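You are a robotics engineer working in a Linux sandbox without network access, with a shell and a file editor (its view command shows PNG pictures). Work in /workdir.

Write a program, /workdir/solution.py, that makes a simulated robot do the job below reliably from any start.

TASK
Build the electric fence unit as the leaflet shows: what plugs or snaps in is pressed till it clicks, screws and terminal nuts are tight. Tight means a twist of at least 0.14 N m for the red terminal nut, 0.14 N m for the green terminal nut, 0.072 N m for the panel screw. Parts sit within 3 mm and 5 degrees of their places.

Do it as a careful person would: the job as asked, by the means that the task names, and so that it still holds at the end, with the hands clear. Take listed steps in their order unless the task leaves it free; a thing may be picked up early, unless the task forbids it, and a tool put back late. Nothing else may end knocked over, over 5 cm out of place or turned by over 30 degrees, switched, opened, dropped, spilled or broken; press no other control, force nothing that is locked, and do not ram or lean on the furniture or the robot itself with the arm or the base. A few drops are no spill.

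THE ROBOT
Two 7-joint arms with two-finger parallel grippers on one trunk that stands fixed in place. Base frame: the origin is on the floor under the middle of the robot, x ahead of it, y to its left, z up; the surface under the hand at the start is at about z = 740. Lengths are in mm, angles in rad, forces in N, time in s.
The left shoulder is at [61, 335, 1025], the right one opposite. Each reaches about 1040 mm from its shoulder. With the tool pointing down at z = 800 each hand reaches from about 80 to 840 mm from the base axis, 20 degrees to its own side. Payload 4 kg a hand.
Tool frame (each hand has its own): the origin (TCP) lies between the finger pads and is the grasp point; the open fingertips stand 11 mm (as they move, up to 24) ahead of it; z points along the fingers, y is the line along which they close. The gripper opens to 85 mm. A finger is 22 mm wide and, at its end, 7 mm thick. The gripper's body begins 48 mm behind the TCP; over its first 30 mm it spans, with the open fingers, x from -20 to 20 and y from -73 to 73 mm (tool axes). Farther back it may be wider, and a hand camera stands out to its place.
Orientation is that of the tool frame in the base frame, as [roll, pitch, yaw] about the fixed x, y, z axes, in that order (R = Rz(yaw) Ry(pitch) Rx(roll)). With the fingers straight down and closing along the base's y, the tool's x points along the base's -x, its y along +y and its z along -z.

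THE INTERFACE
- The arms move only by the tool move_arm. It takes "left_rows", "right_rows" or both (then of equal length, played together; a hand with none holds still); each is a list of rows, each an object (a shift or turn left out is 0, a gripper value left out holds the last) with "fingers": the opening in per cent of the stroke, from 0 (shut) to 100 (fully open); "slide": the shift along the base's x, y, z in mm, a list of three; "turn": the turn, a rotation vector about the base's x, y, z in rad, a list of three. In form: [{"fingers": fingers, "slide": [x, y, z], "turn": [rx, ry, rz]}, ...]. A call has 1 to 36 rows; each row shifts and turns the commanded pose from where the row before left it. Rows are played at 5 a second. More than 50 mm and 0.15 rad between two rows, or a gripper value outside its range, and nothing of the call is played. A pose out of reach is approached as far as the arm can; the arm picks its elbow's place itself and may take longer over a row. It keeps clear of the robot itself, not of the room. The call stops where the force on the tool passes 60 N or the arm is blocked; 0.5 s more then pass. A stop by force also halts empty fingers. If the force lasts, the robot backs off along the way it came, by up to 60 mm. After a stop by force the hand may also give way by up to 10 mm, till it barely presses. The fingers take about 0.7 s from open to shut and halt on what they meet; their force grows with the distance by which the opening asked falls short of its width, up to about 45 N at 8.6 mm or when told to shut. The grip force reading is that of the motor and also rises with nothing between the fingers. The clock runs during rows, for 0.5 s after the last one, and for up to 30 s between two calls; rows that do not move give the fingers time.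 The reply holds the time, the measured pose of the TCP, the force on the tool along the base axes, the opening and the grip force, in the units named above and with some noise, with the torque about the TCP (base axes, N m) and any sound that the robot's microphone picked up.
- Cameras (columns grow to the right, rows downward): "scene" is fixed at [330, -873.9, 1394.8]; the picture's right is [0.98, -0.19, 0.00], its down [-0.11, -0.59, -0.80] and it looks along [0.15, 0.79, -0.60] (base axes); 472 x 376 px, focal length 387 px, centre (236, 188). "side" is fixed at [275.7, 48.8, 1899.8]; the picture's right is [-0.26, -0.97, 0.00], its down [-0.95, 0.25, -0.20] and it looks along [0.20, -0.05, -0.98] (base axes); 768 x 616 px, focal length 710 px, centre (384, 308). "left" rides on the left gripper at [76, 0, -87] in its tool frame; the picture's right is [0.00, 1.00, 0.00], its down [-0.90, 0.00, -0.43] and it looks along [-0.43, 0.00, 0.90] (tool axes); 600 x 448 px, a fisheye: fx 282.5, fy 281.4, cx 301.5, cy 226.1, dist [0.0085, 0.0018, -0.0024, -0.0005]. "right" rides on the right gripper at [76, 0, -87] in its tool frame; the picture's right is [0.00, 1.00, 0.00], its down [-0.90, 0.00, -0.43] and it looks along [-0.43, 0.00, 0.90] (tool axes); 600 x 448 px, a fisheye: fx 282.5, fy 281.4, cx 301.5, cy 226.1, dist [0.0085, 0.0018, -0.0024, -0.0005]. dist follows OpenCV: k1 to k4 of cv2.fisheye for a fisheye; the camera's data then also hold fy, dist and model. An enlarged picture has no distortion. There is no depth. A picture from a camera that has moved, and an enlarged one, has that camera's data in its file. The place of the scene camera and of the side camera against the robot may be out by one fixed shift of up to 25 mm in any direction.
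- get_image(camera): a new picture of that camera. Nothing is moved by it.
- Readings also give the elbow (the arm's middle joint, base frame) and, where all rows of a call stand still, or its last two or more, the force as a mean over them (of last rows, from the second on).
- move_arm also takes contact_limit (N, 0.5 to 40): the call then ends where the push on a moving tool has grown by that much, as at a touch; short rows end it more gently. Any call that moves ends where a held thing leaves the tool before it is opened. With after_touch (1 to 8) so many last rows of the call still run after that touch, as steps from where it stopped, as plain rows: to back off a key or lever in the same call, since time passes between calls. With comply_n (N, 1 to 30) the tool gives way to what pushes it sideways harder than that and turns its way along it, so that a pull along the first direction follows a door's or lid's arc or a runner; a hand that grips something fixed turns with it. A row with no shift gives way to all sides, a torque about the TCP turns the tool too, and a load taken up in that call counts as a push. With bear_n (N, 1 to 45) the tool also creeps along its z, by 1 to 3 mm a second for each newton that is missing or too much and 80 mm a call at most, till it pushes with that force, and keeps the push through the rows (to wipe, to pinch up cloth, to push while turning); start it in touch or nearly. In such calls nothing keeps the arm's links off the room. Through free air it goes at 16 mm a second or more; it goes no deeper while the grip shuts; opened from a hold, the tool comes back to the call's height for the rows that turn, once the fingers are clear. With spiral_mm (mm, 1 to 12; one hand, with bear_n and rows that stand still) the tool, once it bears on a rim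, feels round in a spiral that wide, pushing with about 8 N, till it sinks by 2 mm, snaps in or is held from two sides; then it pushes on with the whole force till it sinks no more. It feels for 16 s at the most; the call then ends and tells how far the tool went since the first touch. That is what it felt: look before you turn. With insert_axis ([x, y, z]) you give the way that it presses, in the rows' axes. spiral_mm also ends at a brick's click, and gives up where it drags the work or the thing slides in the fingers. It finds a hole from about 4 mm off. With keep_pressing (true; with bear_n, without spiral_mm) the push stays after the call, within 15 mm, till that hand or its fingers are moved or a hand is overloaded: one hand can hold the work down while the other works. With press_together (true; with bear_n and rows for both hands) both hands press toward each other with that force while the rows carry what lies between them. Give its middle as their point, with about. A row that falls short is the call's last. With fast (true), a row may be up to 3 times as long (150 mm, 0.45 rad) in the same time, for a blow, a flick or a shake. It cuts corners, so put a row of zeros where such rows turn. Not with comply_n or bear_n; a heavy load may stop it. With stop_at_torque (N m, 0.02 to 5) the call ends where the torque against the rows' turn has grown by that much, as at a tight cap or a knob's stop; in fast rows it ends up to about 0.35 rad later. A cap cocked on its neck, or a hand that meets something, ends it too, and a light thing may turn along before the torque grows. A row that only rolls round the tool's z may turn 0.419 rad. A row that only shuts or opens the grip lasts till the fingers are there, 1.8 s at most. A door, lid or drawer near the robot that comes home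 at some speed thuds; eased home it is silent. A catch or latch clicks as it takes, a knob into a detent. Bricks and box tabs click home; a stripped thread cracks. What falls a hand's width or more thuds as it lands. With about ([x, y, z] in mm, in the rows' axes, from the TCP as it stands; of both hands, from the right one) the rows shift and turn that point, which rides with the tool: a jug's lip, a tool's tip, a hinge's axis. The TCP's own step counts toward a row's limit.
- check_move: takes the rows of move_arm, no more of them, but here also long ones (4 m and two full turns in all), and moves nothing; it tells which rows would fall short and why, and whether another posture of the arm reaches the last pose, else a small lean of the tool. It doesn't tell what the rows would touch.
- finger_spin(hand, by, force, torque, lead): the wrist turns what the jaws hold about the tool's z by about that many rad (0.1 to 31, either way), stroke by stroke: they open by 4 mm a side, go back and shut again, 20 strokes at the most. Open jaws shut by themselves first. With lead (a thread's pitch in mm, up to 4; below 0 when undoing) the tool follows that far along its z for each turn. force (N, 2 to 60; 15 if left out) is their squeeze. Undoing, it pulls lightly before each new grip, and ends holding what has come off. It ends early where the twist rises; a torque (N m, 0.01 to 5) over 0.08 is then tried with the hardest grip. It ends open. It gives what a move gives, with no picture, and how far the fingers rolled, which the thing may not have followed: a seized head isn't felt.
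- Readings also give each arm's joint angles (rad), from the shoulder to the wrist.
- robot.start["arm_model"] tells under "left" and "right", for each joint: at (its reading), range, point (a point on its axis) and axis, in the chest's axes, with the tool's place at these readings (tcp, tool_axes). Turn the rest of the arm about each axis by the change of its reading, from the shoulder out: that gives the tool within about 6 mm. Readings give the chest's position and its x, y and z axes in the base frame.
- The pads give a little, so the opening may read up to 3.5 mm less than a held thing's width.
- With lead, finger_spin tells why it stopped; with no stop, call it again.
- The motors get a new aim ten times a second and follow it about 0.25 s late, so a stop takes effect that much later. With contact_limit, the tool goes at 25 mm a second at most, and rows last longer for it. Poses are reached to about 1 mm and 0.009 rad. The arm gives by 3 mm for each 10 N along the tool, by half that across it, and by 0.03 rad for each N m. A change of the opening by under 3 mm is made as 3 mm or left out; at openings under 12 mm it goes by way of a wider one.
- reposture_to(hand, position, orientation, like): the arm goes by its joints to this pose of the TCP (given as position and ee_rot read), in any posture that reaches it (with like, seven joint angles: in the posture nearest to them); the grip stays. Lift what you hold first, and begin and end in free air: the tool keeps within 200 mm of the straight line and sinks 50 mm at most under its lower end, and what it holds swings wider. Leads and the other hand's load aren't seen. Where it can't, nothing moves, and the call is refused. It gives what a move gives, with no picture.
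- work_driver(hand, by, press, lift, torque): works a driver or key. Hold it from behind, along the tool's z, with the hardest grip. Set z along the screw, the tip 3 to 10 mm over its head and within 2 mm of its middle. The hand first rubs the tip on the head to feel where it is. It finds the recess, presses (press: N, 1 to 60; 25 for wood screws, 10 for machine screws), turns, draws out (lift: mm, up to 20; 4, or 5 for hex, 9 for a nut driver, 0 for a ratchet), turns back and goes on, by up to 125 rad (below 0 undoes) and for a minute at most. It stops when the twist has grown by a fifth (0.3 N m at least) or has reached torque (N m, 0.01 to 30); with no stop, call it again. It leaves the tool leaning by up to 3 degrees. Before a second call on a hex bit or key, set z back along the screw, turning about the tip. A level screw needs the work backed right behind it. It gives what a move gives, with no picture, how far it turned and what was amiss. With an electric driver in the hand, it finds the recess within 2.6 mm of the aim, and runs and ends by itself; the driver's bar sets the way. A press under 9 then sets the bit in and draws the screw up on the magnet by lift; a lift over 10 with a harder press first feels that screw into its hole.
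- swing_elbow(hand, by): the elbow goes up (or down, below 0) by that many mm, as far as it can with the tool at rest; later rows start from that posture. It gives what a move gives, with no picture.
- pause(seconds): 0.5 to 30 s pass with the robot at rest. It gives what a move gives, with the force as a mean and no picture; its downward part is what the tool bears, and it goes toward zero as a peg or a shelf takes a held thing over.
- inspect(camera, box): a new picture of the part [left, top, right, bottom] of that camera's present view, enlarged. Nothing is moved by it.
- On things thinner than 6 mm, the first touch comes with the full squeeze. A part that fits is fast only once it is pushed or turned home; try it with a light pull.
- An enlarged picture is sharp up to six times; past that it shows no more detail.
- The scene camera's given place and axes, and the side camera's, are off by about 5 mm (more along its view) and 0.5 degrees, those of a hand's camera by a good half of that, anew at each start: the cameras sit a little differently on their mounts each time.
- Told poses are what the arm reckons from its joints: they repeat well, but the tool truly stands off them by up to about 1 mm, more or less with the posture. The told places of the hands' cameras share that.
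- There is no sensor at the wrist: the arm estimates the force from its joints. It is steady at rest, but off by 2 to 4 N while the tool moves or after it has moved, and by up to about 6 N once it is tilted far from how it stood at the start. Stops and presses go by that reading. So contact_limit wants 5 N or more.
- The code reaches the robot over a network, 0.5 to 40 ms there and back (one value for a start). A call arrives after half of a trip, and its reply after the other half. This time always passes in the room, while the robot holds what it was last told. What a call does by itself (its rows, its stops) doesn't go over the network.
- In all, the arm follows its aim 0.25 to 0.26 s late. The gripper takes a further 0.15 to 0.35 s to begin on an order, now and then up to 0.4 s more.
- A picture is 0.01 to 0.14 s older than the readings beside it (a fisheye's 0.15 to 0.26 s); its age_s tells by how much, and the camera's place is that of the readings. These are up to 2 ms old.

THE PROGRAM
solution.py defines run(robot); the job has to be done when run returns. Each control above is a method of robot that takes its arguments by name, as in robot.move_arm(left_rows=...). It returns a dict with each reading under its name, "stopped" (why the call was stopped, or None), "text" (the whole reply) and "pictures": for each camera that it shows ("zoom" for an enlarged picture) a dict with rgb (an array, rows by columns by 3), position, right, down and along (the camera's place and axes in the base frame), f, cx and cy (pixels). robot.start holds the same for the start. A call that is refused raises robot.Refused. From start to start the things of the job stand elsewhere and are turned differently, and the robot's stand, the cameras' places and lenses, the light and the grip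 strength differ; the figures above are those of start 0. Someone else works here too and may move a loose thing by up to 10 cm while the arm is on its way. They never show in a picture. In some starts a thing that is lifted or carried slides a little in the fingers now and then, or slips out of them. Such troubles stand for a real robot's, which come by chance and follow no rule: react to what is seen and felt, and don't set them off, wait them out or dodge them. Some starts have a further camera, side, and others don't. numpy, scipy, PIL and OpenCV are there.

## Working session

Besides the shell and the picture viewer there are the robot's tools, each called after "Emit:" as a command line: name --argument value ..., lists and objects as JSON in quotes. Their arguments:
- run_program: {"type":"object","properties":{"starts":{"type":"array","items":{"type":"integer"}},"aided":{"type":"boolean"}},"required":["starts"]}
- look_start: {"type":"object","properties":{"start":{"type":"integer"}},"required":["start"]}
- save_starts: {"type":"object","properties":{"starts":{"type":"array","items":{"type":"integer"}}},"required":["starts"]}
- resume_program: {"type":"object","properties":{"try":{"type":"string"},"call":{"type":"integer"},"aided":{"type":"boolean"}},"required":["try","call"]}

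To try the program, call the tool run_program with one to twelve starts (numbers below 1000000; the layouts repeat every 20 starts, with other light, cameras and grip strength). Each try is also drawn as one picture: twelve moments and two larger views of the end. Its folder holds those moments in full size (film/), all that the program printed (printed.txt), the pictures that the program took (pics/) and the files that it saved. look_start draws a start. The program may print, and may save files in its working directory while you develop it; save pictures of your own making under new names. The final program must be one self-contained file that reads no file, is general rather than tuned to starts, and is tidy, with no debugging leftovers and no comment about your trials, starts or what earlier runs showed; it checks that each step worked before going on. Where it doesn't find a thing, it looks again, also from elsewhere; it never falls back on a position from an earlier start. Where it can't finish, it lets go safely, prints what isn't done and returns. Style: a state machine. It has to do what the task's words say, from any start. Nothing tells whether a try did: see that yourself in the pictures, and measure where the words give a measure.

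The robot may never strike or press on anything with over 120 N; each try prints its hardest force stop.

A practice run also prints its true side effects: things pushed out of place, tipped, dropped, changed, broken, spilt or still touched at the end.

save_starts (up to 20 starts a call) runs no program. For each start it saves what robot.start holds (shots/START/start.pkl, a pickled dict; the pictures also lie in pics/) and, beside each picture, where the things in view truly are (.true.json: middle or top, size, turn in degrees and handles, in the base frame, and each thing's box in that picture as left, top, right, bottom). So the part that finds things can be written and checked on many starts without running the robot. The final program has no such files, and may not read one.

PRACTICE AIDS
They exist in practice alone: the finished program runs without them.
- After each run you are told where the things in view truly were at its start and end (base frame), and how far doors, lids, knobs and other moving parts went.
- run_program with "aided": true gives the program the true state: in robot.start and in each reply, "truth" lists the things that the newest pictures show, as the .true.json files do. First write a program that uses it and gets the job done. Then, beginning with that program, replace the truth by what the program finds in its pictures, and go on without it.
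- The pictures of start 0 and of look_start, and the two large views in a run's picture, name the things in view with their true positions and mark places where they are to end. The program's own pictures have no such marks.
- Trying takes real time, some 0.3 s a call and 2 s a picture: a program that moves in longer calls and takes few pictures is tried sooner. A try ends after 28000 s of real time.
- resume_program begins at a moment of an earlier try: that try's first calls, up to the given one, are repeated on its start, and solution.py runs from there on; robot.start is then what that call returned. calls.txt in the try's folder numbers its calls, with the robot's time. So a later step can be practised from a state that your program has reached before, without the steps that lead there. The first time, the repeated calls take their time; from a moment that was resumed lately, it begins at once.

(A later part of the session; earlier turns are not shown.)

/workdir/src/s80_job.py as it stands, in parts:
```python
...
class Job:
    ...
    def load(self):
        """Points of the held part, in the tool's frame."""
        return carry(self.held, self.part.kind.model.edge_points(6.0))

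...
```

Emit:
run_program --starts '[51,52,57,58,46,61,62,49,47,48]'

```text
start 51: the program ran to its end; ended at 97 s after 79 calls; force stops 0; side effects: none; picture: runs/026_start51/film.png
truly, at the start (base frame, mm): battery pack middle [492.0, 207.0, 767.0], turned -12.0 degrees; pulse capacitor middle [673.0, -252.0, 764.0], turned 109.0 degrees; pulse transformer middle [838.0, -407.0, 766.0], turned 158.0 degrees; round siren middle [732.0, -457.0, 758.0], turned -179.0 degrees; control board middle [395.0, 319.0, 756.0], turned 94.0 degrees; fence unit panel middle [717.0, 338.0, 766.0], turned -114.0 degrees; plug-in relay middle [543.0, -319.0, 754.0], turned -71.0 degrees; red fuse middle [415.0, -275.0, 759.0], turned -90.0 degrees; yellow fuse middle [415.0, -315.0, 759.0], turned -90.0 degrees; panel screw middle [466.0, -366.0, 748.0], turned 41.0 degrees; panel screw middle [570.0, -376.0, 748.0], turned -17.0 degrees; rocker switch middle [469.0, -490.0, 752.0], turned -66.0 degrees; rocker switch middle [658.0, -403.0, 752.0], turned -9.0 degrees; rocker switch middle [607.0, -297.0, 752.0], turned 72.0 degrees; rocker switch middle [523.0, -421.0, 752.0], turned 67.0 degrees; voltage display middle [467.0, -43.0, 750.0], turned 75.0 degrees
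truly, at the end (base frame, mm): battery pack middle [492.0, 207.0, 767.0], turned -12.0 degrees; pulse capacitor middle [673.0, -252.0, 764.0], turned 109.0 degrees; pulse transformer middle [838.0, -407.0, 766.0], turned 158.0 degrees; round siren middle [732.0, -457.0, 758.0], turned -179.0 degrees; control board middle [395.0, 319.0, 756.0], turned 94.0 degrees; fence unit panel middle [717.0, 338.0, 766.0], turned -114.0 degrees; plug-in relay middle [543.0, -319.0, 754.0], turned -71.0 degrees; red fuse middle [415.0, -275.0, 759.0], turned -90.0 degrees; yellow fuse middle [415.0, -315.0, 759.0], turned -90.0 degrees; panel screw middle [466.0, -366.0, 748.0], turned 41.0 degrees; panel screw middle [570.0, -376.0, 748.0], turned -17.0 degrees; rocker switch middle [469.0, -490.0, 752.0], turned -66.0 degrees; rocker switch middle [658.0, -403.0, 752.0], turned -9.0 degrees; rocker switch middle [607.0, -297.0, 752.0], turned 72.0 degrees; rocker switch middle [523.0, -421.0, 752.0], turned 67.0 degrees; voltage display middle [467.0, -43.0, 750.0], turned 75.0 degrees

start 52: the program ran to its end; ended at 98 s after 79 calls; force stops 0; side effects: none; picture: runs/026_start52/film.png
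truly, at the start (base frame, mm): battery pack middle [465.0, 353.0, 767.0], turned 151.0 degrees; pulse capacitor middle [592.0, -94.0, 764.0], turned -141.0 degrees; pulse transformer middle [694.0, -214.0, 766.0], turned -83.0 degrees; round siren middle [542.0, -314.0, 758.0], turned -120.0 degrees; control board middle [452.0, 508.0, 756.0], turned -73.0 degrees; fence unit panel middle [666.0, 395.0, 766.0], turned -99.0 degrees; plug-in relay middle [556.0, -239.0, 754.0], turned 131.0 degrees; red fuse middle [465.0, -125.0, 759.0], turned -90.0 degrees; yellow fuse middle [465.0, -165.0, 759.0], turned -90.0 degrees; panel screw middle [634.0, -334.0, 748.0], turned 37.0 degrees; rocker switch middle [880.0, -230.0, 752.0], turned -55.0 degrees; rocker switch middle [413.0, 156.0, 752.0], turned 135.0 degrees; rocker switch middle [518.0, -67.0, 752.0], turned 173.0 degrees; rocker switch middle [613.0, -160.0, 752.0], turned 11.0 degrees; voltage display middle [766.0, -97.0, 750.0], turned 146.0 degrees; pulse lamp middle [570.0, -375.0, 752.0], turned -16.0 degrees
truly, at the end (base frame, mm): battery pack middle [465.0, 353.0, 767.0], turned 151.0 degrees; pulse capacitor middle [592.0, -94.0, 764.0], turned -141.0 degrees; pulse transformer middle [694.0, -214.0, 766.0], turned -83.0 degrees; round siren middle [542.0, -314.0, 758.0], turned -120.0 degrees; control board middle [452.0, 508.0, 756.0], turned -73.0 degrees; fence unit panel middle [666.0, 395.0, 766.0], turned -99.0 degrees; plug-in relay middle [556.0, -239.0, 754.0], turned 131.0 degrees; red fuse middle [465.0, -125.0, 759.0], turned -90.0 degrees; yellow fuse middle [465.0, -165.0, 759.0], turned -90.0 degrees; panel screw middle [634.0, -334.0, 748.0], turned 37.0 degrees; panel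 screw middle [685.0, -86.0, 748.0], turned -160.0 degrees; rocker switch middle [880.0, -230.0, 752.0], turned -55.0 degrees; rocker switch middle [413.0, 156.0, 752.0], turned 135.0 degrees; rocker switch middle [518.0, -67.0, 752.0], turned 173.0 degrees; rocker switch middle [613.0, -160.0, 752.0], turned 11.0 degrees; voltage display middle [766.0, -97.0, 750.0], turned 146.0 degrees

start 57: the program ran to its end; ended at 98 s after 79 calls; force stops 0; side effects: none; picture: runs/026_start57/film.png
truly, at the start (base frame, mm): battery pack middle [530.0, 268.0, 767.0], turned -66.0 degrees; pulse capacitor middle [738.0, -96.0, 764.0], turned -82.0 degrees; pulse transformer middle [626.0, -103.0, 766.0], turned 81.0 degrees; round siren middle [874.0, -377.0, 758.0], turned -162.0 degrees; control board middle [582.0, 477.0, 756.0], turned 16.0 degrees; fence unit panel middle [797.0, 488.0, 766.0], turned -100.0 degrees; plug-in relay middle [573.0, -372.0, 754.0], turned 62.0 degrees; red fuse middle [515.0, -125.0, 759.0], turned -90.0 degrees; yellow fuse middle [515.0, -165.0, 759.0], turned -90.0 degrees; rocker switch middle [735.0, -208.0, 752.0], turned 68.0 degrees; rocker switch middle [582.0, -162.0, 752.0], turned -135.0 degrees; rocker switch middle [560.0, -45.0, 752.0], turned 151.0 degrees; rocker switch middle [830.0, -77.0, 752.0], turned 180.0 degrees; voltage display middle [492.0, -358.0, 750.0], turned 135.0 degrees; pulse lamp middle [484.0, -25.0, 752.0], turned -125.0 degrees; rate knob middle [687.0, -303.0, 748.0], turned 68.0 degrees
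truly, at the end (base frame, mm): battery pack middle [530.0, 268.0, 767.0], turned -66.0 degrees; pulse capacitor middle [738.0, -96.0, 764.0], turned -82.0 degrees; pulse transformer middle [626.0, -103.0, 766.0], turned 81.0 degrees; round siren middle [874.0, -377.0, 758.0], turned -162.0 degrees; control board middle [582.0, 477.0, 756.0], turned 16.0 degrees; fence unit panel middle [797.0, 488.0, 766.0], turned -100.0 degrees; plug-in relay middle [573.0, -372.0, 754.0], turned 62.0 degrees; red fuse middle [515.0, -125.0, 759.0], turned -90.0 degrees; yellow fuse middle [515.0, -165.0, 759.0], turned -90.0 degrees; panel screw middle [692.0, -74.0, 748.0], turned -73.0 degrees; rocker switch middle [735.0, -208.0, 752.0], turned 68.0 degrees; rocker switch middle [582.0, -162.0, 752.0], turned -135.0 degrees; rocker switch middle [560.0, -45.0, 752.0], turned 151.0 degrees; rocker switch middle [830.0, -77.0, 752.0], turned 180.0 degrees; voltage display middle [492.0, -358.0, 750.0], turned 135.0 degrees; pulse lamp middle [484.0, -25.0, 752.0], turned -125.0 degrees

start 58: the program ran to its end; ended at 205 s after 226 calls; force stops 0; side effects: none; picture: runs/026_start58/film.png
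truly, at the start (base frame, mm): battery pack middle [501.0, 323.0, 767.0], turned -92.0 degrees; pulse capacitor middle [709.0, -107.0, 764.0], turned -50.0 degrees; pulse transformer middle [646.0, -187.0, 766.0], turned 22.0 degrees; round siren middle [793.0, -331.0, 758.0], turned -20.0 degrees; control board middle [454.0, 524.0, 756.0], turned -35.0 degrees; fence unit panel middle [635.0, 479.0, 766.0], turned -92.0 degrees; plug-in relay middle [596.0, 285.0, 754.0], turned 14.0 degrees; red fuse middle [415.0, -125.0, 759.0], turned -90.0 degrees; yellow fuse middle [415.0, -165.0, 759.0], turned -90.0 degrees; rocker switch middle [507.0, -102.0, 752.0], turned 157.0 degrees; rocker switch middle [558.0, -290.0, 752.0], turned -66.0 degrees; rocker switch middle [372.0, -99.0, 752.0], turned -37.0 degrees; rocker switch middle [662.0, -264.0, 752.0], turned 153.0 degrees; voltage display middle [582.0, -163.0, 750.0], turned 97.0 degrees; pulse lamp middle [469.0, -290.0, 752.0], turned -56.0 degrees; rate knob middle [719.0, -33.0, 748.0], turned -42.0 degrees
truly, at the end (base frame, mm): battery pack middle [501.0, 323.0, 767.0], turned -92.0 degrees; pulse capacitor middle [709.0, -107.0, 764.0], turned -50.0 degrees; pulse transformer middle [646.0, -187.0, 766.0], turned 22.0 degrees; round siren middle [793.0, -331.0, 758.0], turned -20.0 degrees; control board middle [454.0, 524.0, 756.0], turned -35.0 degrees; fence unit panel middle [635.0, 479.0, 766.0], turned -92.0 degrees; plug-in relay middle [596.0, 285.0, 754.0], turned 14.0 degrees; red fuse middle [415.0, -125.0, 759.0], turned -90.0 degrees; yellow fuse middle [415.0, -165.0, 759.0], turned -90.0 degrees; panel screw middle [741.0, -222.0, 748.0], turned 7.0 degrees; panel screw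 middle [474.0, 37.0, 748.0], turned -123.0 degrees; rocker switch middle [507.0, -102.0, 752.0], turned 157.0 degrees; rocker switch middle [558.0, -290.0, 752.0], turned -66.0 degrees; rocker switch middle [372.0, -99.0, 752.0], turned -37.0 degrees; rocker switch middle [662.0, -264.0, 752.0], turned 153.0 degrees; voltage display middle [582.0, -163.0, 750.0], turned 97.0 degrees
survey: the left hand was stopped: out of reach
survey: the left hand was stopped: out of reach
survey: the left hand was stopped: out of reach
survey: the left hand was stopped: out of reach
survey: the left hand was stopped: out of reach
survey: the left hand was stopped: out of reach
survey: the left hand was stopped: out of reach
survey: the left hand was stopped: out of reach
Not fitted: transformer, capacitor, battery, board, siren, relay, red fuse, yellow fuse, panel, screw, screw, red rocker, black rocker, black rocker, black rocker, knob, lamp, display, red nut, green nut.

start 46: the program ran to its end; ended at 100 s after 79 calls; force stops 0; side effects: none; picture: runs/026_start46/film.png
truly, at the start (base frame, mm): battery pack middle [521.0, 240.0, 767.0], turned 165.0 degrees; pulse capacitor middle [803.0, -306.0, 764.0], turned -141.0 degrees; pulse transformer middle [617.0, -272.0, 766.0], turned -90.0 degrees; round siren middle [574.0, -429.0, 758.0], turned -51.0 degrees; control board middle [551.0, 363.0, 756.0], turned -72.0 degrees; fence unit panel middle [725.0, 337.0, 766.0], turned -88.0 degrees; plug-in relay middle [730.0, -303.0, 754.0], turned -178.0 degrees; red fuse middle [515.0, -175.0, 759.0], turned -90.0 degrees; yellow fuse middle [515.0, -215.0, 759.0], turned -90.0 degrees; rocker switch middle [643.0, -123.0, 752.0], turned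 26.0 degrees; rocker switch middle [860.0, -4.0, 752.0], turned 92.0 degrees; rocker switch middle [744.0, -400.0, 752.0], turned -175.0 degrees; rocker switch middle [828.0, -104.0, 752.0], turned -46.0 degrees; voltage display middle [548.0, -350.0, 750.0], turned 0.0 degrees; pulse lamp middle [673.0, -187.0, 752.0], turned 9.0 degrees; rate knob middle [767.0, -123.0, 748.0], turned 124.0 degrees
truly, at the end (base frame, mm): battery pack middle [521.0, 240.0, 767.0], turned 165.0 degrees; pulse capacitor middle [803.0, -306.0, 764.0], turned -141.0 degrees; pulse transformer middle [617.0, -272.0, 766.0], turned -90.0 degrees; round siren middle [574.0, -429.0, 758.0], turned -51.0 degrees; control board middle [551.0, 363.0, 756.0], turned -72.0 degrees; fence unit panel middle [725.0, 337.0, 766.0], turned -88.0 degrees; plug-in relay middle [730.0, -303.0, 754.0], turned -178.0 degrees; red fuse middle [515.0, -175.0, 759.0], turned -90.0 degrees; yellow fuse middle [515.0, -215.0, 759.0], turned -90.0 degrees; panel screw middle [818.0, -373.0, 748.0], turned -32.0 degrees; panel screw middle [722.0, -119.0, 748.0], turned -114.0 degrees; rocker switch middle [643.0, -123.0, 752.0], turned 26.0 degrees; rocker switch middle [860.0, -4.0, 752.0], turned 92.0 degrees; rocker switch middle [744.0, -400.0, 752.0], turned -175.0 degrees; rocker switch middle [828.0, -104.0, 752.0], turned -46.0 degrees; voltage display middle [548.0, -350.0, 750.0], turned 0.0 degrees

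start 61: the program ran to its end; ended at 97 s after 79 calls; force stops 0; side effects: none; picture: runs/026_start61/film.png
truly, at the start (base frame, mm): battery pack middle [499.0, 264.0, 767.0], turned -82.0 degrees; pulse capacitor middle [833.0, -180.0, 764.0], turned 172.0 degrees; pulse transformer middle [460.0, -341.0, 766.0], turned -73.0 degrees; round siren middle [740.0, -75.0, 758.0], turned 100.0 degrees; control board middle [506.0, 382.0, 756.0], turned 42.0 degrees; fence unit panel middle [726.0, 414.0, 766.0], turned 1.0 degrees; plug-in relay middle [656.0, -257.0, 754.0], turned 134.0 degrees; red fuse middle [465.0, -125.0, 759.0], turned -90.0 degrees; yellow fuse middle [465.0, -165.0, 759.0], turned -90.0 degrees; rocker switch middle [524.0, -153.0, 752.0], turned 140.0 degrees; rocker switch middle [428.0, 38.0, 752.0], turned -4.0 degrees; rocker switch middle [722.0, -167.0, 752.0], turned -62.0 degrees; rocker switch middle [612.0, -112.0, 752.0], turned 41.0 degrees; voltage display middle [727.0, -265.0, 750.0], turned -126.0 degrees; pulse lamp middle [627.0, -155.0, 752.0], turned -176.0 degrees; rate knob middle [427.0, -21.0, 748.0], turned -136.0 degrees
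truly, at the end (base frame, mm): battery pack middle [499.0, 264.0, 767.0], turned -82.0 degrees; pulse capacitor middle [833.0, -180.0, 764.0], turned 172.0 degrees; pulse transformer middle [460.0, -341.0, 766.0], turned -73.0 degrees; round siren middle [740.0, -75.0, 758.0], turned 100.0 degrees; control board middle [506.0, 382.0, 756.0], turned 42.0 degrees; fence unit panel middle [726.0, 414.0, 766.0], turned 1.0 degrees; plug-in relay middle [656.0, -257.0, 754.0], turned 134.0 degrees; red fuse middle [465.0, -125.0, 759.0], turned -90.0 degrees; yellow fuse middle [465.0, -165.0, 759.0], turned -90.0 degrees; rocker switch middle [524.0, -153.0, 752.0], turned 140.0 degrees; rocker switch middle [428.0, 38.0, 752.0], turned -4.0 degrees; rocker switch middle [722.0, -167.0, 752.0], turned -62.0 degrees; rocker switch middle [612.0, -112.0, 752.0], turned 41.0 degrees; voltage display middle [727.0, -265.0, 750.0], turned -126.0 degrees; pulse lamp middle [627.0, -155.0, 752.0], turned -176.0 degrees; rate knob middle [427.0, -21.0, 748.0], turned -136.0 degrees

start 62: the program ran to its end; ended at 96 s after 79 calls; force stops 0; side effects: none; picture: runs/026_start62/film.png
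truly, at the start (base frame, mm): battery pack middle [499.0, 293.0, 767.0], turned -150.0 degrees; pulse capacitor middle [665.0, -240.0, 764.0], turned 100.0 degrees; pulse transformer middle [814.0, -214.0, 766.0], turned 129.0 degrees; round siren middle [831.0, -421.0, 758.0], turned -8.0 degrees; control board middle [476.0, 464.0, 756.0], turned -13.0 degrees; fence unit panel middle [655.0, 333.0, 766.0], turned -89.0 degrees; plug-in relay middle [823.0, -121.0, 754.0], turned -84.0 degrees; red fuse middle [465.0, -175.0, 759.0], turned -90.0 degrees; yellow fuse middle [465.0, -215.0, 759.0], turned -90.0 degrees; panel screw middle [530.0, 134.0, 748.0], turned -140.0 degrees; panel screw middle [424.0, -48.0, 748.0], turned -15.0 degrees; rocker switch middle [472.0, -352.0, 752.0], turned -117.0 degrees; rocker switch middle [527.0, -194.0, 752.0], turned 76.0 degrees; rocker switch middle [562.0, -153.0, 752.0], turned 121.0 degrees; rocker switch middle [602.0, -233.0, 752.0], turned -10.0 degrees; voltage display middle [617.0, -372.0, 750.0], turned 73.0 degrees
truly, at the end (base frame, mm): battery pack middle [499.0, 293.0, 767.0], turned -150.0 degrees; pulse capacitor middle [665.0, -240.0, 764.0], turned 100.0 degrees; pulse transformer middle [814.0, -214.0, 766.0], turned 129.0 degrees; round siren middle [831.0, -421.0, 758.0], turned -8.0 degrees; control board middle [476.0, 464.0, 756.0], turned -13.0 degrees; fence unit panel middle [655.0, 333.0, 766.0], turned -89.0 degrees; plug-in relay middle [823.0, -121.0, 754.0], turned -84.0 degrees; red fuse middle [465.0, -175.0, 759.0], turned -90.0 degrees; yellow fuse middle [465.0, -215.0, 759.0], turned -90.0 degrees; panel screw middle [530.0, 134.0, 748.0], turned -140.0 degrees;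 panel screw middle [424.0, -48.0, 748.0], turned -15.0 degrees; rocker switch middle [472.0, -352.0, 752.0], turned -117.0 degrees; rocker switch middle [527.0, -194.0, 752.0], turned 76.0 degrees; rocker switch middle [562.0, -153.0, 752.0], turned 121.0 degrees; rocker switch middle [602.0, -233.0, 752.0], turned -10.0 degrees; voltage display middle [617.0, -372.0, 750.0], turned 73.0 degrees

start 49: the program ran to its end; ended at 96 s after 79 calls; force stops 0; side effects: none; picture: runs/026_start49/film.png
truly, at the start (base frame, mm): battery pack middle [501.0, 314.0, 767.0], turned -114.0 degrees; pulse capacitor middle [693.0, -151.0, 764.0], turned 66.0 degrees; pulse transformer middle [745.0, -244.0, 766.0], turned -69.0 degrees; round siren middle [845.0, -341.0, 758.0], turned -67.0 degrees; control board middle [490.0, 470.0, 756.0], turned -165.0 degrees; fence unit panel middle [679.0, 403.0, 766.0], turned -85.0 degrees; plug-in relay middle [566.0, -305.0, 754.0], turned 105.0 degrees; red fuse middle [465.0, -125.0, 759.0], turned -90.0 degrees; yellow fuse middle [465.0, -165.0, 759.0], turned -90.0 degrees; panel screw middle [413.0, -197.0, 748.0], turned -135.0 degrees; rocker switch middle [571.0, -72.0, 752.0], turned -6.0 degrees; rocker switch middle [517.0, 179.0, 752.0], turned -117.0 degrees; rocker switch middle [509.0, -35.0, 752.0], turned 62.0 degrees; rocker switch middle [617.0, -359.0, 752.0], turned -14.0 degrees; voltage display middle [538.0, -437.0, 750.0], turned -136.0 degrees; pulse lamp middle [868.0, -141.0, 752.0], turned 21.0 degrees
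truly, at the end (base frame, mm): battery pack middle [501.0, 314.0, 767.0], turned -114.0 degrees; pulse capacitor middle [693.0, -151.0, 764.0], turned 66.0 degrees; pulse transformer middle [745.0, -244.0, 766.0], turned -69.0 degrees; round siren middle [845.0, -341.0, 758.0], turned -67.0 degrees; control board middle [490.0, 470.0, 756.0], turned -165.0 degrees; fence unit panel middle [679.0, 403.0, 766.0], turned -85.0 degrees; plug-in relay middle [566.0, -305.0, 754.0], turned 105.0 degrees; red fuse middle [465.0, -125.0, 759.0], turned -90.0 degrees; yellow fuse middle [465.0, -165.0, 759.0], turned -90.0 degrees; panel screw middle [618.0, -88.0, 748.0], turned -163.0 degrees; rocker switch middle [571.0, -72.0, 752.0], turned -6.0 degrees; rocker switch middle [517.0, 179.0, 752.0], turned -117.0 degrees; rocker switch middle [509.0, -35.0, 752.0], turned 62.0 degrees; rocker switch middle [617.0, -359.0, 752.0], turned -14.0 degrees; voltage display middle [538.0, -437.0, 750.0], turned -136.0 degrees; pulse lamp middle [868.0, -141.0, 752.0], turned 21.0 degrees

start 47: the program ran to its end; ended at 93 s after 79 calls; force stops 0; side effects: none; picture: runs/026_start47/film.png
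truly, at the start (base frame, mm): battery pack middle [387.0, 349.0, 767.0], turned -128.0 degrees; pulse capacitor middle [649.0, -35.0, 764.0], turned -11.0 degrees; pulse transformer middle [587.0, -285.0, 766.0], turned -124.0 degrees; round siren middle [688.0, -311.0, 758.0], turned 51.0 degrees; control board middle [449.0, 488.0, 756.0], turned 80.0 degrees; fence unit panel middle [606.0, 436.0, 766.0], turned 89.0 degrees; plug-in relay middle [313.0, 100.0, 754.0], turned -94.0 degrees; red fuse middle [365.0, -75.0, 759.0], turned -90.0 degrees; yellow fuse middle [365.0, -115.0, 759.0], turned -90.0 degrees; panel screw middle [539.0, -42.0, 748.0], turned 150.0 degrees; panel screw middle [490.0, -267.0, 748.0], turned 149.0 degrees; rocker switch middle [670.0, 105.0, 752.0], turned -115.0 degrees; rocker switch middle [331.0, -341.0, 752.0], turned 102.0 degrees; rocker switch middle [789.0, -201.0, 752.0], turned -108.0 degrees; rocker switch middle [496.0, -214.0, 752.0], turned -47.0 degrees; voltage display middle [527.0, -105.0, 750.0], turned -5.0 degrees
truly, at the end (base frame, mm): battery pack middle [387.0, 349.0, 767.0], turned -128.0 degrees; pulse capacitor middle [649.0, -35.0, 764.0], turned -11.0 degrees; pulse transformer middle [587.0, -285.0, 766.0], turned -124.0 degrees; round siren middle [688.0, -311.0, 758.0], turned 51.0 degrees; control board middle [449.0, 488.0, 756.0], turned 80.0 degrees; fence unit panel middle [606.0, 436.0, 766.0], turned 89.0 degrees; plug-in relay middle [313.0, 100.0, 754.0], turned -94.0 degrees; red fuse middle [365.0, -75.0, 759.0], turned -90.0 degrees; yellow fuse middle [365.0, -115.0, 759.0], turned -90.0 degrees; panel screw middle [539.0, -42.0, 748.0], turned 150.0 degrees; panel screw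 middle [490.0, -267.0, 748.0], turned 149.0 degrees; rocker switch middle [670.0, 105.0, 752.0], turned -115.0 degrees; rocker switch middle [331.0, -341.0, 752.0], turned 102.0 degrees; rocker switch middle [789.0, -201.0, 752.0], turned -108.0 degrees; rocker switch middle [496.0, -214.0, 752.0], turned -47.0 degrees; voltage display middle [527.0, -105.0, 750.0], turned -5.0 degrees

start 48: the program ran to its end; ended at 98 s after 79 calls; force stops 0; side effects: none; picture: runs/026_start48/film.png
truly, at the start (base frame, mm): battery pack middle [502.0, 320.0, 767.0], turned -7.0 degrees; pulse capacitor middle [546.0, -334.0, 764.0], turned 179.0 degrees; pulse transformer middle [661.0, -205.0, 766.0], turned -150.0 degrees; round siren middle [784.0, -280.0, 758.0], turned 40.0 degrees; control board middle [514.0, 499.0, 756.0], turned -46.0 degrees; fence unit panel middle [701.0, 379.0, 766.0], turned 102.0 degrees; plug-in relay middle [793.0, -135.0, 754.0], turned 137.0 degrees; red fuse middle [515.0, -125.0, 759.0], turned -90.0 degrees; yellow fuse middle [515.0, -165.0, 759.0], turned -90.0 degrees; rocker switch middle [886.0, -365.0, 752.0], turned 158.0 degrees; rocker switch middle [593.0, -283.0, 752.0], turned -47.0 degrees; rocker switch middle [643.0, -81.0, 752.0], turned -96.0 degrees; rocker switch middle [683.0, -126.0, 752.0], turned 167.0 degrees; voltage display middle [589.0, -79.0, 750.0], turned -83.0 degrees; pulse lamp middle [651.0, -278.0, 752.0], turned -178.0 degrees; rate knob middle [474.0, -316.0, 748.0], turned -50.0 degrees
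truly, at the end (base frame, mm): battery pack middle [502.0, 320.0, 767.0], turned -7.0 degrees; pulse capacitor middle [546.0, -334.0, 764.0], turned 179.0 degrees; pulse transformer middle [661.0, -205.0, 766.0], turned -150.0 degrees; round siren middle [784.0, -280.0, 758.0], turned 40.0 degrees; control board middle [514.0, 499.0, 756.0], turned -46.0 degrees; fence unit panel middle [701.0, 379.0, 766.0], turned 102.0 degrees; plug-in relay middle [793.0, -135.0, 754.0], turned 137.0 degrees; red fuse middle [515.0, -125.0, 759.0], turned -90.0 degrees; yellow fuse middle [515.0, -165.0, 759.0], turned -90.0 degrees; panel screw middle [630.0, -314.0, 748.0], turned -129.0 degrees; panel screw middle [791.0, -60.0, 748.0], turned -46.0 degrees; rocker switch middle [886.0, -365.0, 752.0], turned 158.0 degrees; rocker switch middle [593.0, -283.0, 752.0], turned -47.0 degrees; rocker switch middle [643.0, -81.0, 752.0], turned -96.0 degrees; rocker switch middle [683.0, -126.0, 752.0], turned 167.0 degrees; voltage display middle [589.0, -79.0, 750.0], turned -83.0 degrees
```

```bash
cd /workdir && grep -n "SETBACK" runs/026_start58/log.txt | head -3; n=$(grep -n "SETBACK" runs/026_start58/log.txt | head -1 | cut -d: -f1); sed -n "$((n-10)),$((n+12))p" runs/026_start58/log.txt | cut -c1-420; python3 - <<'E'
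import pickle
for s in range(20):
    try:
        d=pickle.load(open(f'/workdir/shots/{s}/start.pkl','rb')); print(s,d['chest position'],d['arm_model']['left']['point'][1])
    except Exception as e: print(s,e)
E
```

```text
30:76 SETBACK the left hand was stopped: out of reach
42:92 SETBACK the left hand was stopped: out of reach
55:112 SETBACK the left hand was stopped: out of reach
53 == survey transformer
      ~61.6 l [ 434.   167.1 1017.6] F [ 0.9 -0.1 -1.5] w 85.1 tw -0.0 q7 0.546 
      ~63.5 l [ 604.3  165.9 1017.8] F [ 1.6 -0.6 -1.3] w 85.1 tw 0.0 q7 0.443 
      ~65.1 l [ 728.5  174.  1013. ] F [ 1.4 -0.2 -0.3] w 85.1 tw -0.0 q7 0.274 
      ~67.0 l [ 735.4  340.9 1015.2] F [ 0.9  0.6 -1.3] w 85.1 tw -0.0 q7 0.271 
      ~68.7 l [ 603.2  340.9 1017.2] F [ 1.6  0.2 -1.2] w 85.1 tw 0.0 q7 0.499 
      ~70.6 l [ 433.1  340.6 1017.1] F [ 0.9  0.7 -1.3] w 85.1 tw -0.0 q7 0.578 
      ~72.6 l [ 434.8  523.6 1017.7] F [ 1.2 -0.9 -1.3] w 85.1 tw -0.0 q7 0.627 
      ~74.8 l [ 604.7  524.6 1017.5] F [ 0.5  0.3 -2. ] w 85.1 tw 0.0 q7 0.543 
      ~75.9 l [ 621.2  522.5 1016.7] F [ 0.1 -0.1 -1.2] w 85.1 tw 0.0 q7 0.559 {'left hand out of reach, approached as far as the arm can': 'row 1 (row 1: joint 1 at its end (1 is at the shoulder); short by 24.0 mm and 0.035 rad)'}
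76 SETBACK the left hand was stopped: out of reach
76 == recover transformer
      ~77.3 l [ 621.1  522.4 1017. ] F [ 0.1  0.  -1.3] w 85.1 tw 0.0 q7 0.559 
77 == survey transformer
      ~80.0 l [ 383.2  245.4 1018.8] F [ 1.7  1.1 -1.1] w 85.1 tw -0.0 q7 1.098 
      ~81.9 l [ 553.8  244.1 1016.7] F [ 0.7  0.4 -0.1] w 85.1 tw 0.0 q7 0.773 
      ~83.8 l [ 705.6  244.5 1017. ] F [ 1.1  0.4 -2.5] w 85.1 tw -0.0 q7 0.319 
      ~85.7 l [ 706.1  417.9 1017.5] F [ 1.5 -1.8 -2.4] w 85.1 tw -0.0 q7 0.34 
      ~87.6 l [ 553.4  417.5 1017.5] F [ 1.1 -0.1 -1.9] w 85.1 tw 0.0 q7 0.763 
      ~89.4 l [ 383.4  417.5 1018.3] F [ 2.  -0.5 -1.1] w 85.1 tw 0.0 q7 1.018 
      ~91.5 l [ 387.9  599.8 1017.8] F [ 2.1  0.4 -0.5] w 85.1 tw -0.0 q7 0.88 
      ~92.5 l [ 442.   600.2 1018.6] F [ 2.   0.2 -0.6] w 85.1 tw 0.0 q7 0.796 {'left hand out of reach, approached as far as the arm can': 'row 2 (row 2: joint 1 at its end (1 is at the shoulder); short by 30.0 mm and 0.035 rad)'}
92 SETBACK the left hand was stopped: out of reach
0 [-0.1, 0.1, 1024.8] [60.7, 335.3, 0.0]
1 [-0.0, -0.0, 1024.8] [59.0, 335.3, 0.0]
2 [0.0, -0.0, 1024.7] [59.0, 335.3, 0.0]
3 [0.1, -0.0, 1024.9] [60.8, 335.3, 0.0]
4 [0.1, 0.0, 1024.8] [57.3, 334.6, 0.0]
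5 [-0.1, 0.1, 1024.7] [60.6, 335.3, 0.0]
6 [-0.0, 0.1, 1024.8] [56.5, 334.1, 0.0]
7 [0.1, -0.1, 1024.6] [63.0, 334.4, 0.0]
8 [0.0, 0.0, 1024.8] [56.8, 334.3, 0.0]
9 [-0.0, 0.1, 1024.7] [55.9, 333.5, 0.0]
10 [0.0, 0.1, 1024.8] [61.5, 335.2, 0.0]
11 [-0.0, 0.0, 1025.0] [61.7, 335.1, 0.0]
12 [-0.1, 0.0, 1024.6] [62.8, 334.6, 0.0]
13 [0.1, 0.0, 1024.8] [60.7, 335.3, 0.0]
14 [-0.1, -0.1, 1024.7] [59.7, 335.4, 0.0]
15 [0.1, 0.1, 1024.8] [57.8, 334.9, 0.0]
16 [-0.2, -0.1, 1024.7] [56.4, 334.0, 0.0]
17 [-0.1, -0.2, 1025.0] [56.8, 334.3, 0.0]
18 [-0.1, -0.1, 1024.8] [58.8, 335.2, 0.0]
19 [-0.1, 0.0, 1024.7] [63.7, 333.9, 0.0]
```

```bash
cd /workdir && python3 - <<'E'
import pickle,numpy as np
np.set_printoptions(precision=3,suppress=True,linewidth=200)
d=pickle.load(open('/workdir/shots/18/start.pkl','rb'))
for h in ('left','right'):
    m=d['arm_model'][h]
    for k in m: print(h,k,np.array(m[k]).tolist())
for s in range(20):
    d=pickle.load(open(f'/workdir/shots/{s}/start.pkl','rb')); print(s,d['left_position'],d['left_joint angles'],d['left_elbow'],'|',d['right_joint angles'])
E
sed -n 1,22p runs/026_start58/log.txt | cut -c1-200; echo; grep " l \[" runs/026_start57/log.txt | cut -c1-120; ls runs/026_start58 | head -5; head -5 runs/026_start58/calls.txt
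```

```text
left at [-0.22829, 0.41591, -0.68626, 1.45403, 0.26407, 1.36502, 2.67123]
left range [[-3.05433, 3.05433], [-2.19911, 2.19911], [-3.05433, 3.05433], [0.03491, 2.53073], [-3.05433, 3.05433], [-2.04204, 2.04204], [-3.05433, 3.05433]]
left point [[60.0, 330.0, -128.4], [58.8, 335.2, 0.0], [140.2, 360.7, 192.4], [220.5, 374.3, 386.5], [399.9, 276.3, 345.7], [492.3, 229.2, 324.1], [492.3, 228.9, 156.6]]
left axis [[0.0, 0.0, -1.0], [-0.2264, 0.974, 0.0], [0.3936, 0.0915, 0.9147], [0.3894, 0.8847, -0.2561], [0.8729, -0.4432, -0.2039], [0.4526, 0.8917, -0.0006], [0.0002, -0.0007, -1.0]]
left slides [False, False, False, False, False, False, False]
left tcp [492.3, 228.8, 14.6]
left tool_axes [[-1.0, -0.0006, -0.0002], [-0.0006, 1.0, -0.0007], [0.0002, -0.0007, -1.0]]
right at [-0.01833, 0.34767, -0.68085, 1.48074, 0.21886, 1.3905, 2.47086]
right range [[-3.05433, 3.05433], [-2.19911, 2.19911], [-3.05433, 3.05433], [0.03491, 2.53073], [-3.05433, 3.05433], [-2.04204, 2.04204], [-3.05433, 3.05433]]
right point [[60.0, -330.0, -128.4], [59.9, -335.4, 0.0], [131.5, -343.1, 197.8], [199.5, -339.4, 396.9], [356.2, -206.6, 361.0], [437.6, -141.6, 342.0], [437.4, -141.3, 174.5]]
right axis [[0.0, 0.0, 1.0], [0.0184, 0.9998, 0.0], [-0.3407, 0.0063, -0.9401], [-0.5774, 0.7878, 0.2145], [-0.7696, -0.6128, 0.1792], [-0.6228, 0.7824, 0.0008], [0.0004, -0.0007, 1.0]]
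right slides [False, False, False, False, False, False, False]
right tcp [437.4, -141.2, 32.5]
right tool_axes [[-1.0, -0.0015, 0.0004], [-0.0015, 1.0, 0.0007], [-0.0004, 0.0007, -1.0]]
0 [531.4, 114.7, 1013.0] [0.131, 0.585, -0.539, 1.244, 0.293, 1.389, 2.492] [288.0, 307.0, 1377.9] | [-0.757, 0.538, -1.419, 1.449, 0.529, 1.597, 2.52]
1 [483.5, 249.3, 1038.2] [-0.19, 0.354, -0.534, 1.503, 0.183, 1.333, 2.78] [199.1, 363.1, 1420.0] | [0.283, 0.396, -0.4, 1.4, 0.154, 1.377, 2.457]
2 [485.3, 243.5, 1032.4] [-0.183, 0.37, -0.55, 1.504, 0.195, 1.323, 2.758] [205.0, 363.0, 1418.0] | [-0.616, 0.606, -1.393, 1.419, 0.59, 1.595, 2.421]
3 [533.6, 102.6, 1007.7] [0.141, 0.613, -0.571, 1.225, 0.321, 1.393, 2.457] [297.0, 303.0, 1370.9] | [0.672, 0.564, 1.37, 1.653, -0.562, 1.393, -2.368]
4 [482.1, 251.5, 1040.5] [-0.525, 0.527, -1.147, 1.494, 0.482, 1.428, 2.505] [234.0, 442.0, 1391.0] | [0.323, 0.38, -0.354, 1.286, 0.129, 1.497, 2.478]
5 [431.2, 159.6, 1054.5] [0.12, 0.272, -0.407, 1.536, 0.11, 1.356, 2.604] [171.0, 323.0, 1430.9] | [-0.611, 0.684, -1.15, 1.405, 0.621, 1.442, 2.615]
6 [461.4, 288.6, 1025.1] [-0.716, 0.553, -1.302, 1.611, 0.543, 1.395, 2.496] [216.1, 478.7, 1386.1] | [-0.342, 0.55, -0.972, 1.492, 0.461, 1.34, 2.478]
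7 [487.2, 393.0, 1060.1] [0.597, 0.442, 1.15, 1.485, -0.403, 1.473, -2.587] [218.0, 232.9, 1402.9] | [0.03, 0.361, -0.651, 1.454, 0.22, 1.4, 2.456]
8 [407.3, 212.3, 1096.7] [-0.632, 0.415, -1.405, 1.529, 0.41, 1.543, 2.372] [186.0, 436.1, 1411.9] | [0.195, 0.353, -0.476, 1.302, 0.159, 1.524, 2.487]
9 [442.6, 316.0, 1076.5] [-0.862, 0.48, -1.386, 1.539, 0.471, 1.513, 2.611] [175.0, 480.0, 1400.7] | [0.337, 0.468, -0.4, 1.424, 0.183, 1.286, 2.393]
10 [450.2, 94.1, 1054.0] [0.286, 0.386, -0.386, 1.382, 0.145, 1.401, 2.471] [211.2, 292.0, 1416.1] | [-0.686, 0.569, -1.382, 1.471, 0.559, 1.552, 2.468]
11 [451.5, 87.6, 1058.5] [0.318, 0.391, -0.36, 1.354, 0.136, 1.419, 2.47] [212.0, 286.0, 1415.1] | [-0.726, 0.578, -1.421, 1.496, 0.571, 1.552, 2.464]
12 [511.3, 363.1, 1026.8] [0.538, 0.463, 0.951, 1.497, -0.379, 1.375, -2.705] [229.2, 238.9, 1399.0] | [0.171, 0.574, -0.464, 1.25, 0.25, 1.372, 2.52]
13 [441.8, 128.3, 1086.3] [0.126, 0.33, -0.52, 1.375, 0.164, 1.477, 2.506] [193.0, 320.1, 1423.9] | [-0.154, 0.534, -0.805, 1.351, 0.38, 1.415, 2.503]
14 [518.2, 164.0, 1005.2] [-0.049, 0.543, -0.661, 1.381, 0.333, 1.332, 2.519] [272.9, 347.0, 1387.0] | [-0.49, 0.471, -1.038, 1.484, 0.407, 1.417, 2.58]
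15 [499.3, 214.7, 1054.1] [-0.431, 0.653, -1.288, 1.374, 0.623, 1.56, 2.344] [283.0, 444.1, 1363.0] | [0.209, 0.361, -0.459, 1.36, 0.159, 1.457, 2.48]
16 [487.2, 319.4, 1009.3] [-0.733, 0.635, -1.288, 1.571, 0.618, 1.405, 2.532] [235.0, 501.0, 1367.0] | [-0.037, 0.337, -0.681, 1.506, 0.215, 1.374, 2.484]
17 [408.1, 212.1, 1092.7] [-0.641, 0.478, -1.494, 1.538, 0.478, 1.564, 2.295] [204.1, 452.1, 1401.1] | [-0.014, 0.363, -0.7, 1.47, 0.236, 1.393, 2.447]
18 [492.2, 229.0, 1039.4] [-0.229, 0.415, -0.686, 1.454, 0.264, 1.365, 2.672] [220.1, 373.9, 1411.0] | [-0.019, 0.347, -0.681, 1.48, 0.218, 1.391, 2.471]
19 [498.6, 329.4, 1014.1] [0.759, 0.532, 1.211, 1.578, -0.504, 1.384, -2.641] [224.9, 187.0, 1384.0] | [0.15, 0.607, -0.56, 1.206, 0.312, 1.412, 2.464]
      ~0.0 r [ 429.7 -163.6 1092.5] F [0. 0. 0.] w 85.1 tw 2.7 q7 2.513 
      ~0.0 l [ 400.9  226.  1095.7] F [0. 0. 0.] w 85.1 tw -2.8 q7 2.241 
0 == locate transformer
      ~7.0 l [ 299.2  539.  1061.2] F [ 1.3  0.3 -0.9] w 85.1 tw -0.0 q7 0.442 
      ~11.9 r [ 525.9   -1.7 1089.1] F [-0.3 -1.2 -0.5] w 85.1 tw -0.1 q7 -0.199 
      ~13.7 r [ 512.8  155.6 1085.1] F [-0.9  0.4 -0.4] w 85.1 tw -0.2 q7 -0.171 
14 housing (array([588.74, 102.22, 742.52]), 0.1568597295132239) 0.6951219512195121
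14 == calibrate transformer
      ~17.0 r [ 562.6   79.4 1021.5] F [ 0.6 -0.2  0.1] w 85.1 tw -0.0 q7 -0.052 
      ~20.0 r [ 553.7  111.8 1020.8] F [0.  0.1 0.5] w 85.1 tw -1.3 q7 -1.351 
      ~25.0 r [ 583.4   71.6 1002.2] F [0.2 1.1 0.3] w 85.1 tw 1.3 q7 1.182 
      ~28.2 r [576.3 111.4 986. ] F [-1.7  0.4  0.9] w 85.1 tw 2.6 q7 2.321 
28 calibrated [590.2  100.33 740.07] 0.08943704133635129 [ 76.78   1.5  -85.62] 0.4
      ~38.4 r [ 299.7 -539.6 1060.2] F [ 0.4  2.7 -1.4] w 85.1 tw -0.0 q7 0.026 
      ~41.8 l [ 562.2  112.9 1021. ] F [ 2.   0.4 -1.5] w 85.1 tw 0.0 q7 0.456 
      ~44.8 l [ 571.4   77.1 1022. ] F [ 2.6  0.1 -1.8] w 85.1 tw 1.3 q7 -0.84 
      ~49.8 l [ 577.   132.8 1002.2] F [ 0.8  0.  -0.6] w 85.1 tw -1.3 q7 1.716 
      ~53.0 l [578.2 101.2 985.8] F [ 1.8 -0.1 -0.9] w 85.1 tw -2.6 q7 2.854 
53 calibrated [590.75 101.03 739.86] 0.03401701444302905 [ 75.21  -1.38 -90.37] 0.25
53 == survey transformer
      ~61.6 l [ 434.   167.1 1017.6] F [ 0.9 -0.1 -1.5] w 85.1 tw -0.0 q7 0.546 
      ~63.5 l [ 604.3  165.9 1017.8] F [ 1.6 -0.6 -1.3] w 85.1 tw 0.0 q7 0.443 

      ~0.0 l [ 448.3  306.1 1072.3] F [0. 0. 0.] w 85.3 tw -3.1 q7 -2.759 
      ~4.9 l [ 300.8  540.1 1059.6] F [ 1.8  0.4 -0.5] w 85.3 tw -0.0 q7 0.051 
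      ~40.4 l [ 662.3  110.5 1022.4] F [-1.5  1.5  0. ] w 85.3 tw 0.0 q7 0.173 
      ~43.5 l [ 667.    77.3 1020.8] F [ 1.4  1.4 -0.6] w 85.3 tw 1.3 q7 -1.145 
      ~48.5 l [ 675.2  134.  1000.6] F [ 1.8  1.3 -0.5] w 85.3 tw -1.3 q7 1.499 
      ~51.8 l [676.9 102.9 987. ] F [ 0.4  0.9 -0.2] w 85.3 tw -2.6 q7 2.724 
      ~60.7 l [ 532.2  165.9 1018.7] F [ 0.1  1.4 -0.9] w 85.3 tw 0.0 q7 0.36 
      ~62.7 l [ 696.9  166.2 1017. ] F [-1.   0.6 -0.7] w 85.3 tw -0.0 q7 0.183 
      ~64.4 l [ 789.6  179.3 1003.3] F [0.  1.4 1.7] w 85.3 tw -0.0 q7 0.176 
      ~66.3 l [ 795.3  339.3 1005.2] F [-0.2  0.9  0. ] w 85.3 tw -0.0 q7 0.183 
      ~68.0 l [ 702.   338.7 1018. ] F [ 1.2  1.1 -0.4] w 85.3 tw 0.0 q7 0.195 
      ~70.1 l [ 531.3  339.8 1017.1] F [0.7 0.1 0.1] w 85.3 tw 0.0 q7 0.398 
      ~72.2 l [ 534.1  523.7 1018. ] F [ 1.3 -0.8 -0.4] w 85.3 tw -0.0 q7 0.421 
      ~74.2 l [ 693.6  521.6 1017.3] F [0.3 0.5 0.4] w 85.3 tw 0.0 q7 0.192 
      ~76.0 l [ 788.4  507.6 1001.9] F [2.9 2.5 1.5] w 85.3 tw -0.0 q7 0.175 
      ~79.5 l [ 299.3  540.1 1060. ] F [ 1.9  0.  -1.8] w 85.3 tw -0.0 q7 0.052 
calls.txt
film
film.png
log.txt
pics
1 0.1 s get_image
2 0.1 s get_image
3 7.0 s move_arm
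4 11.9 s move_arm
5 11.9 s get_image
```

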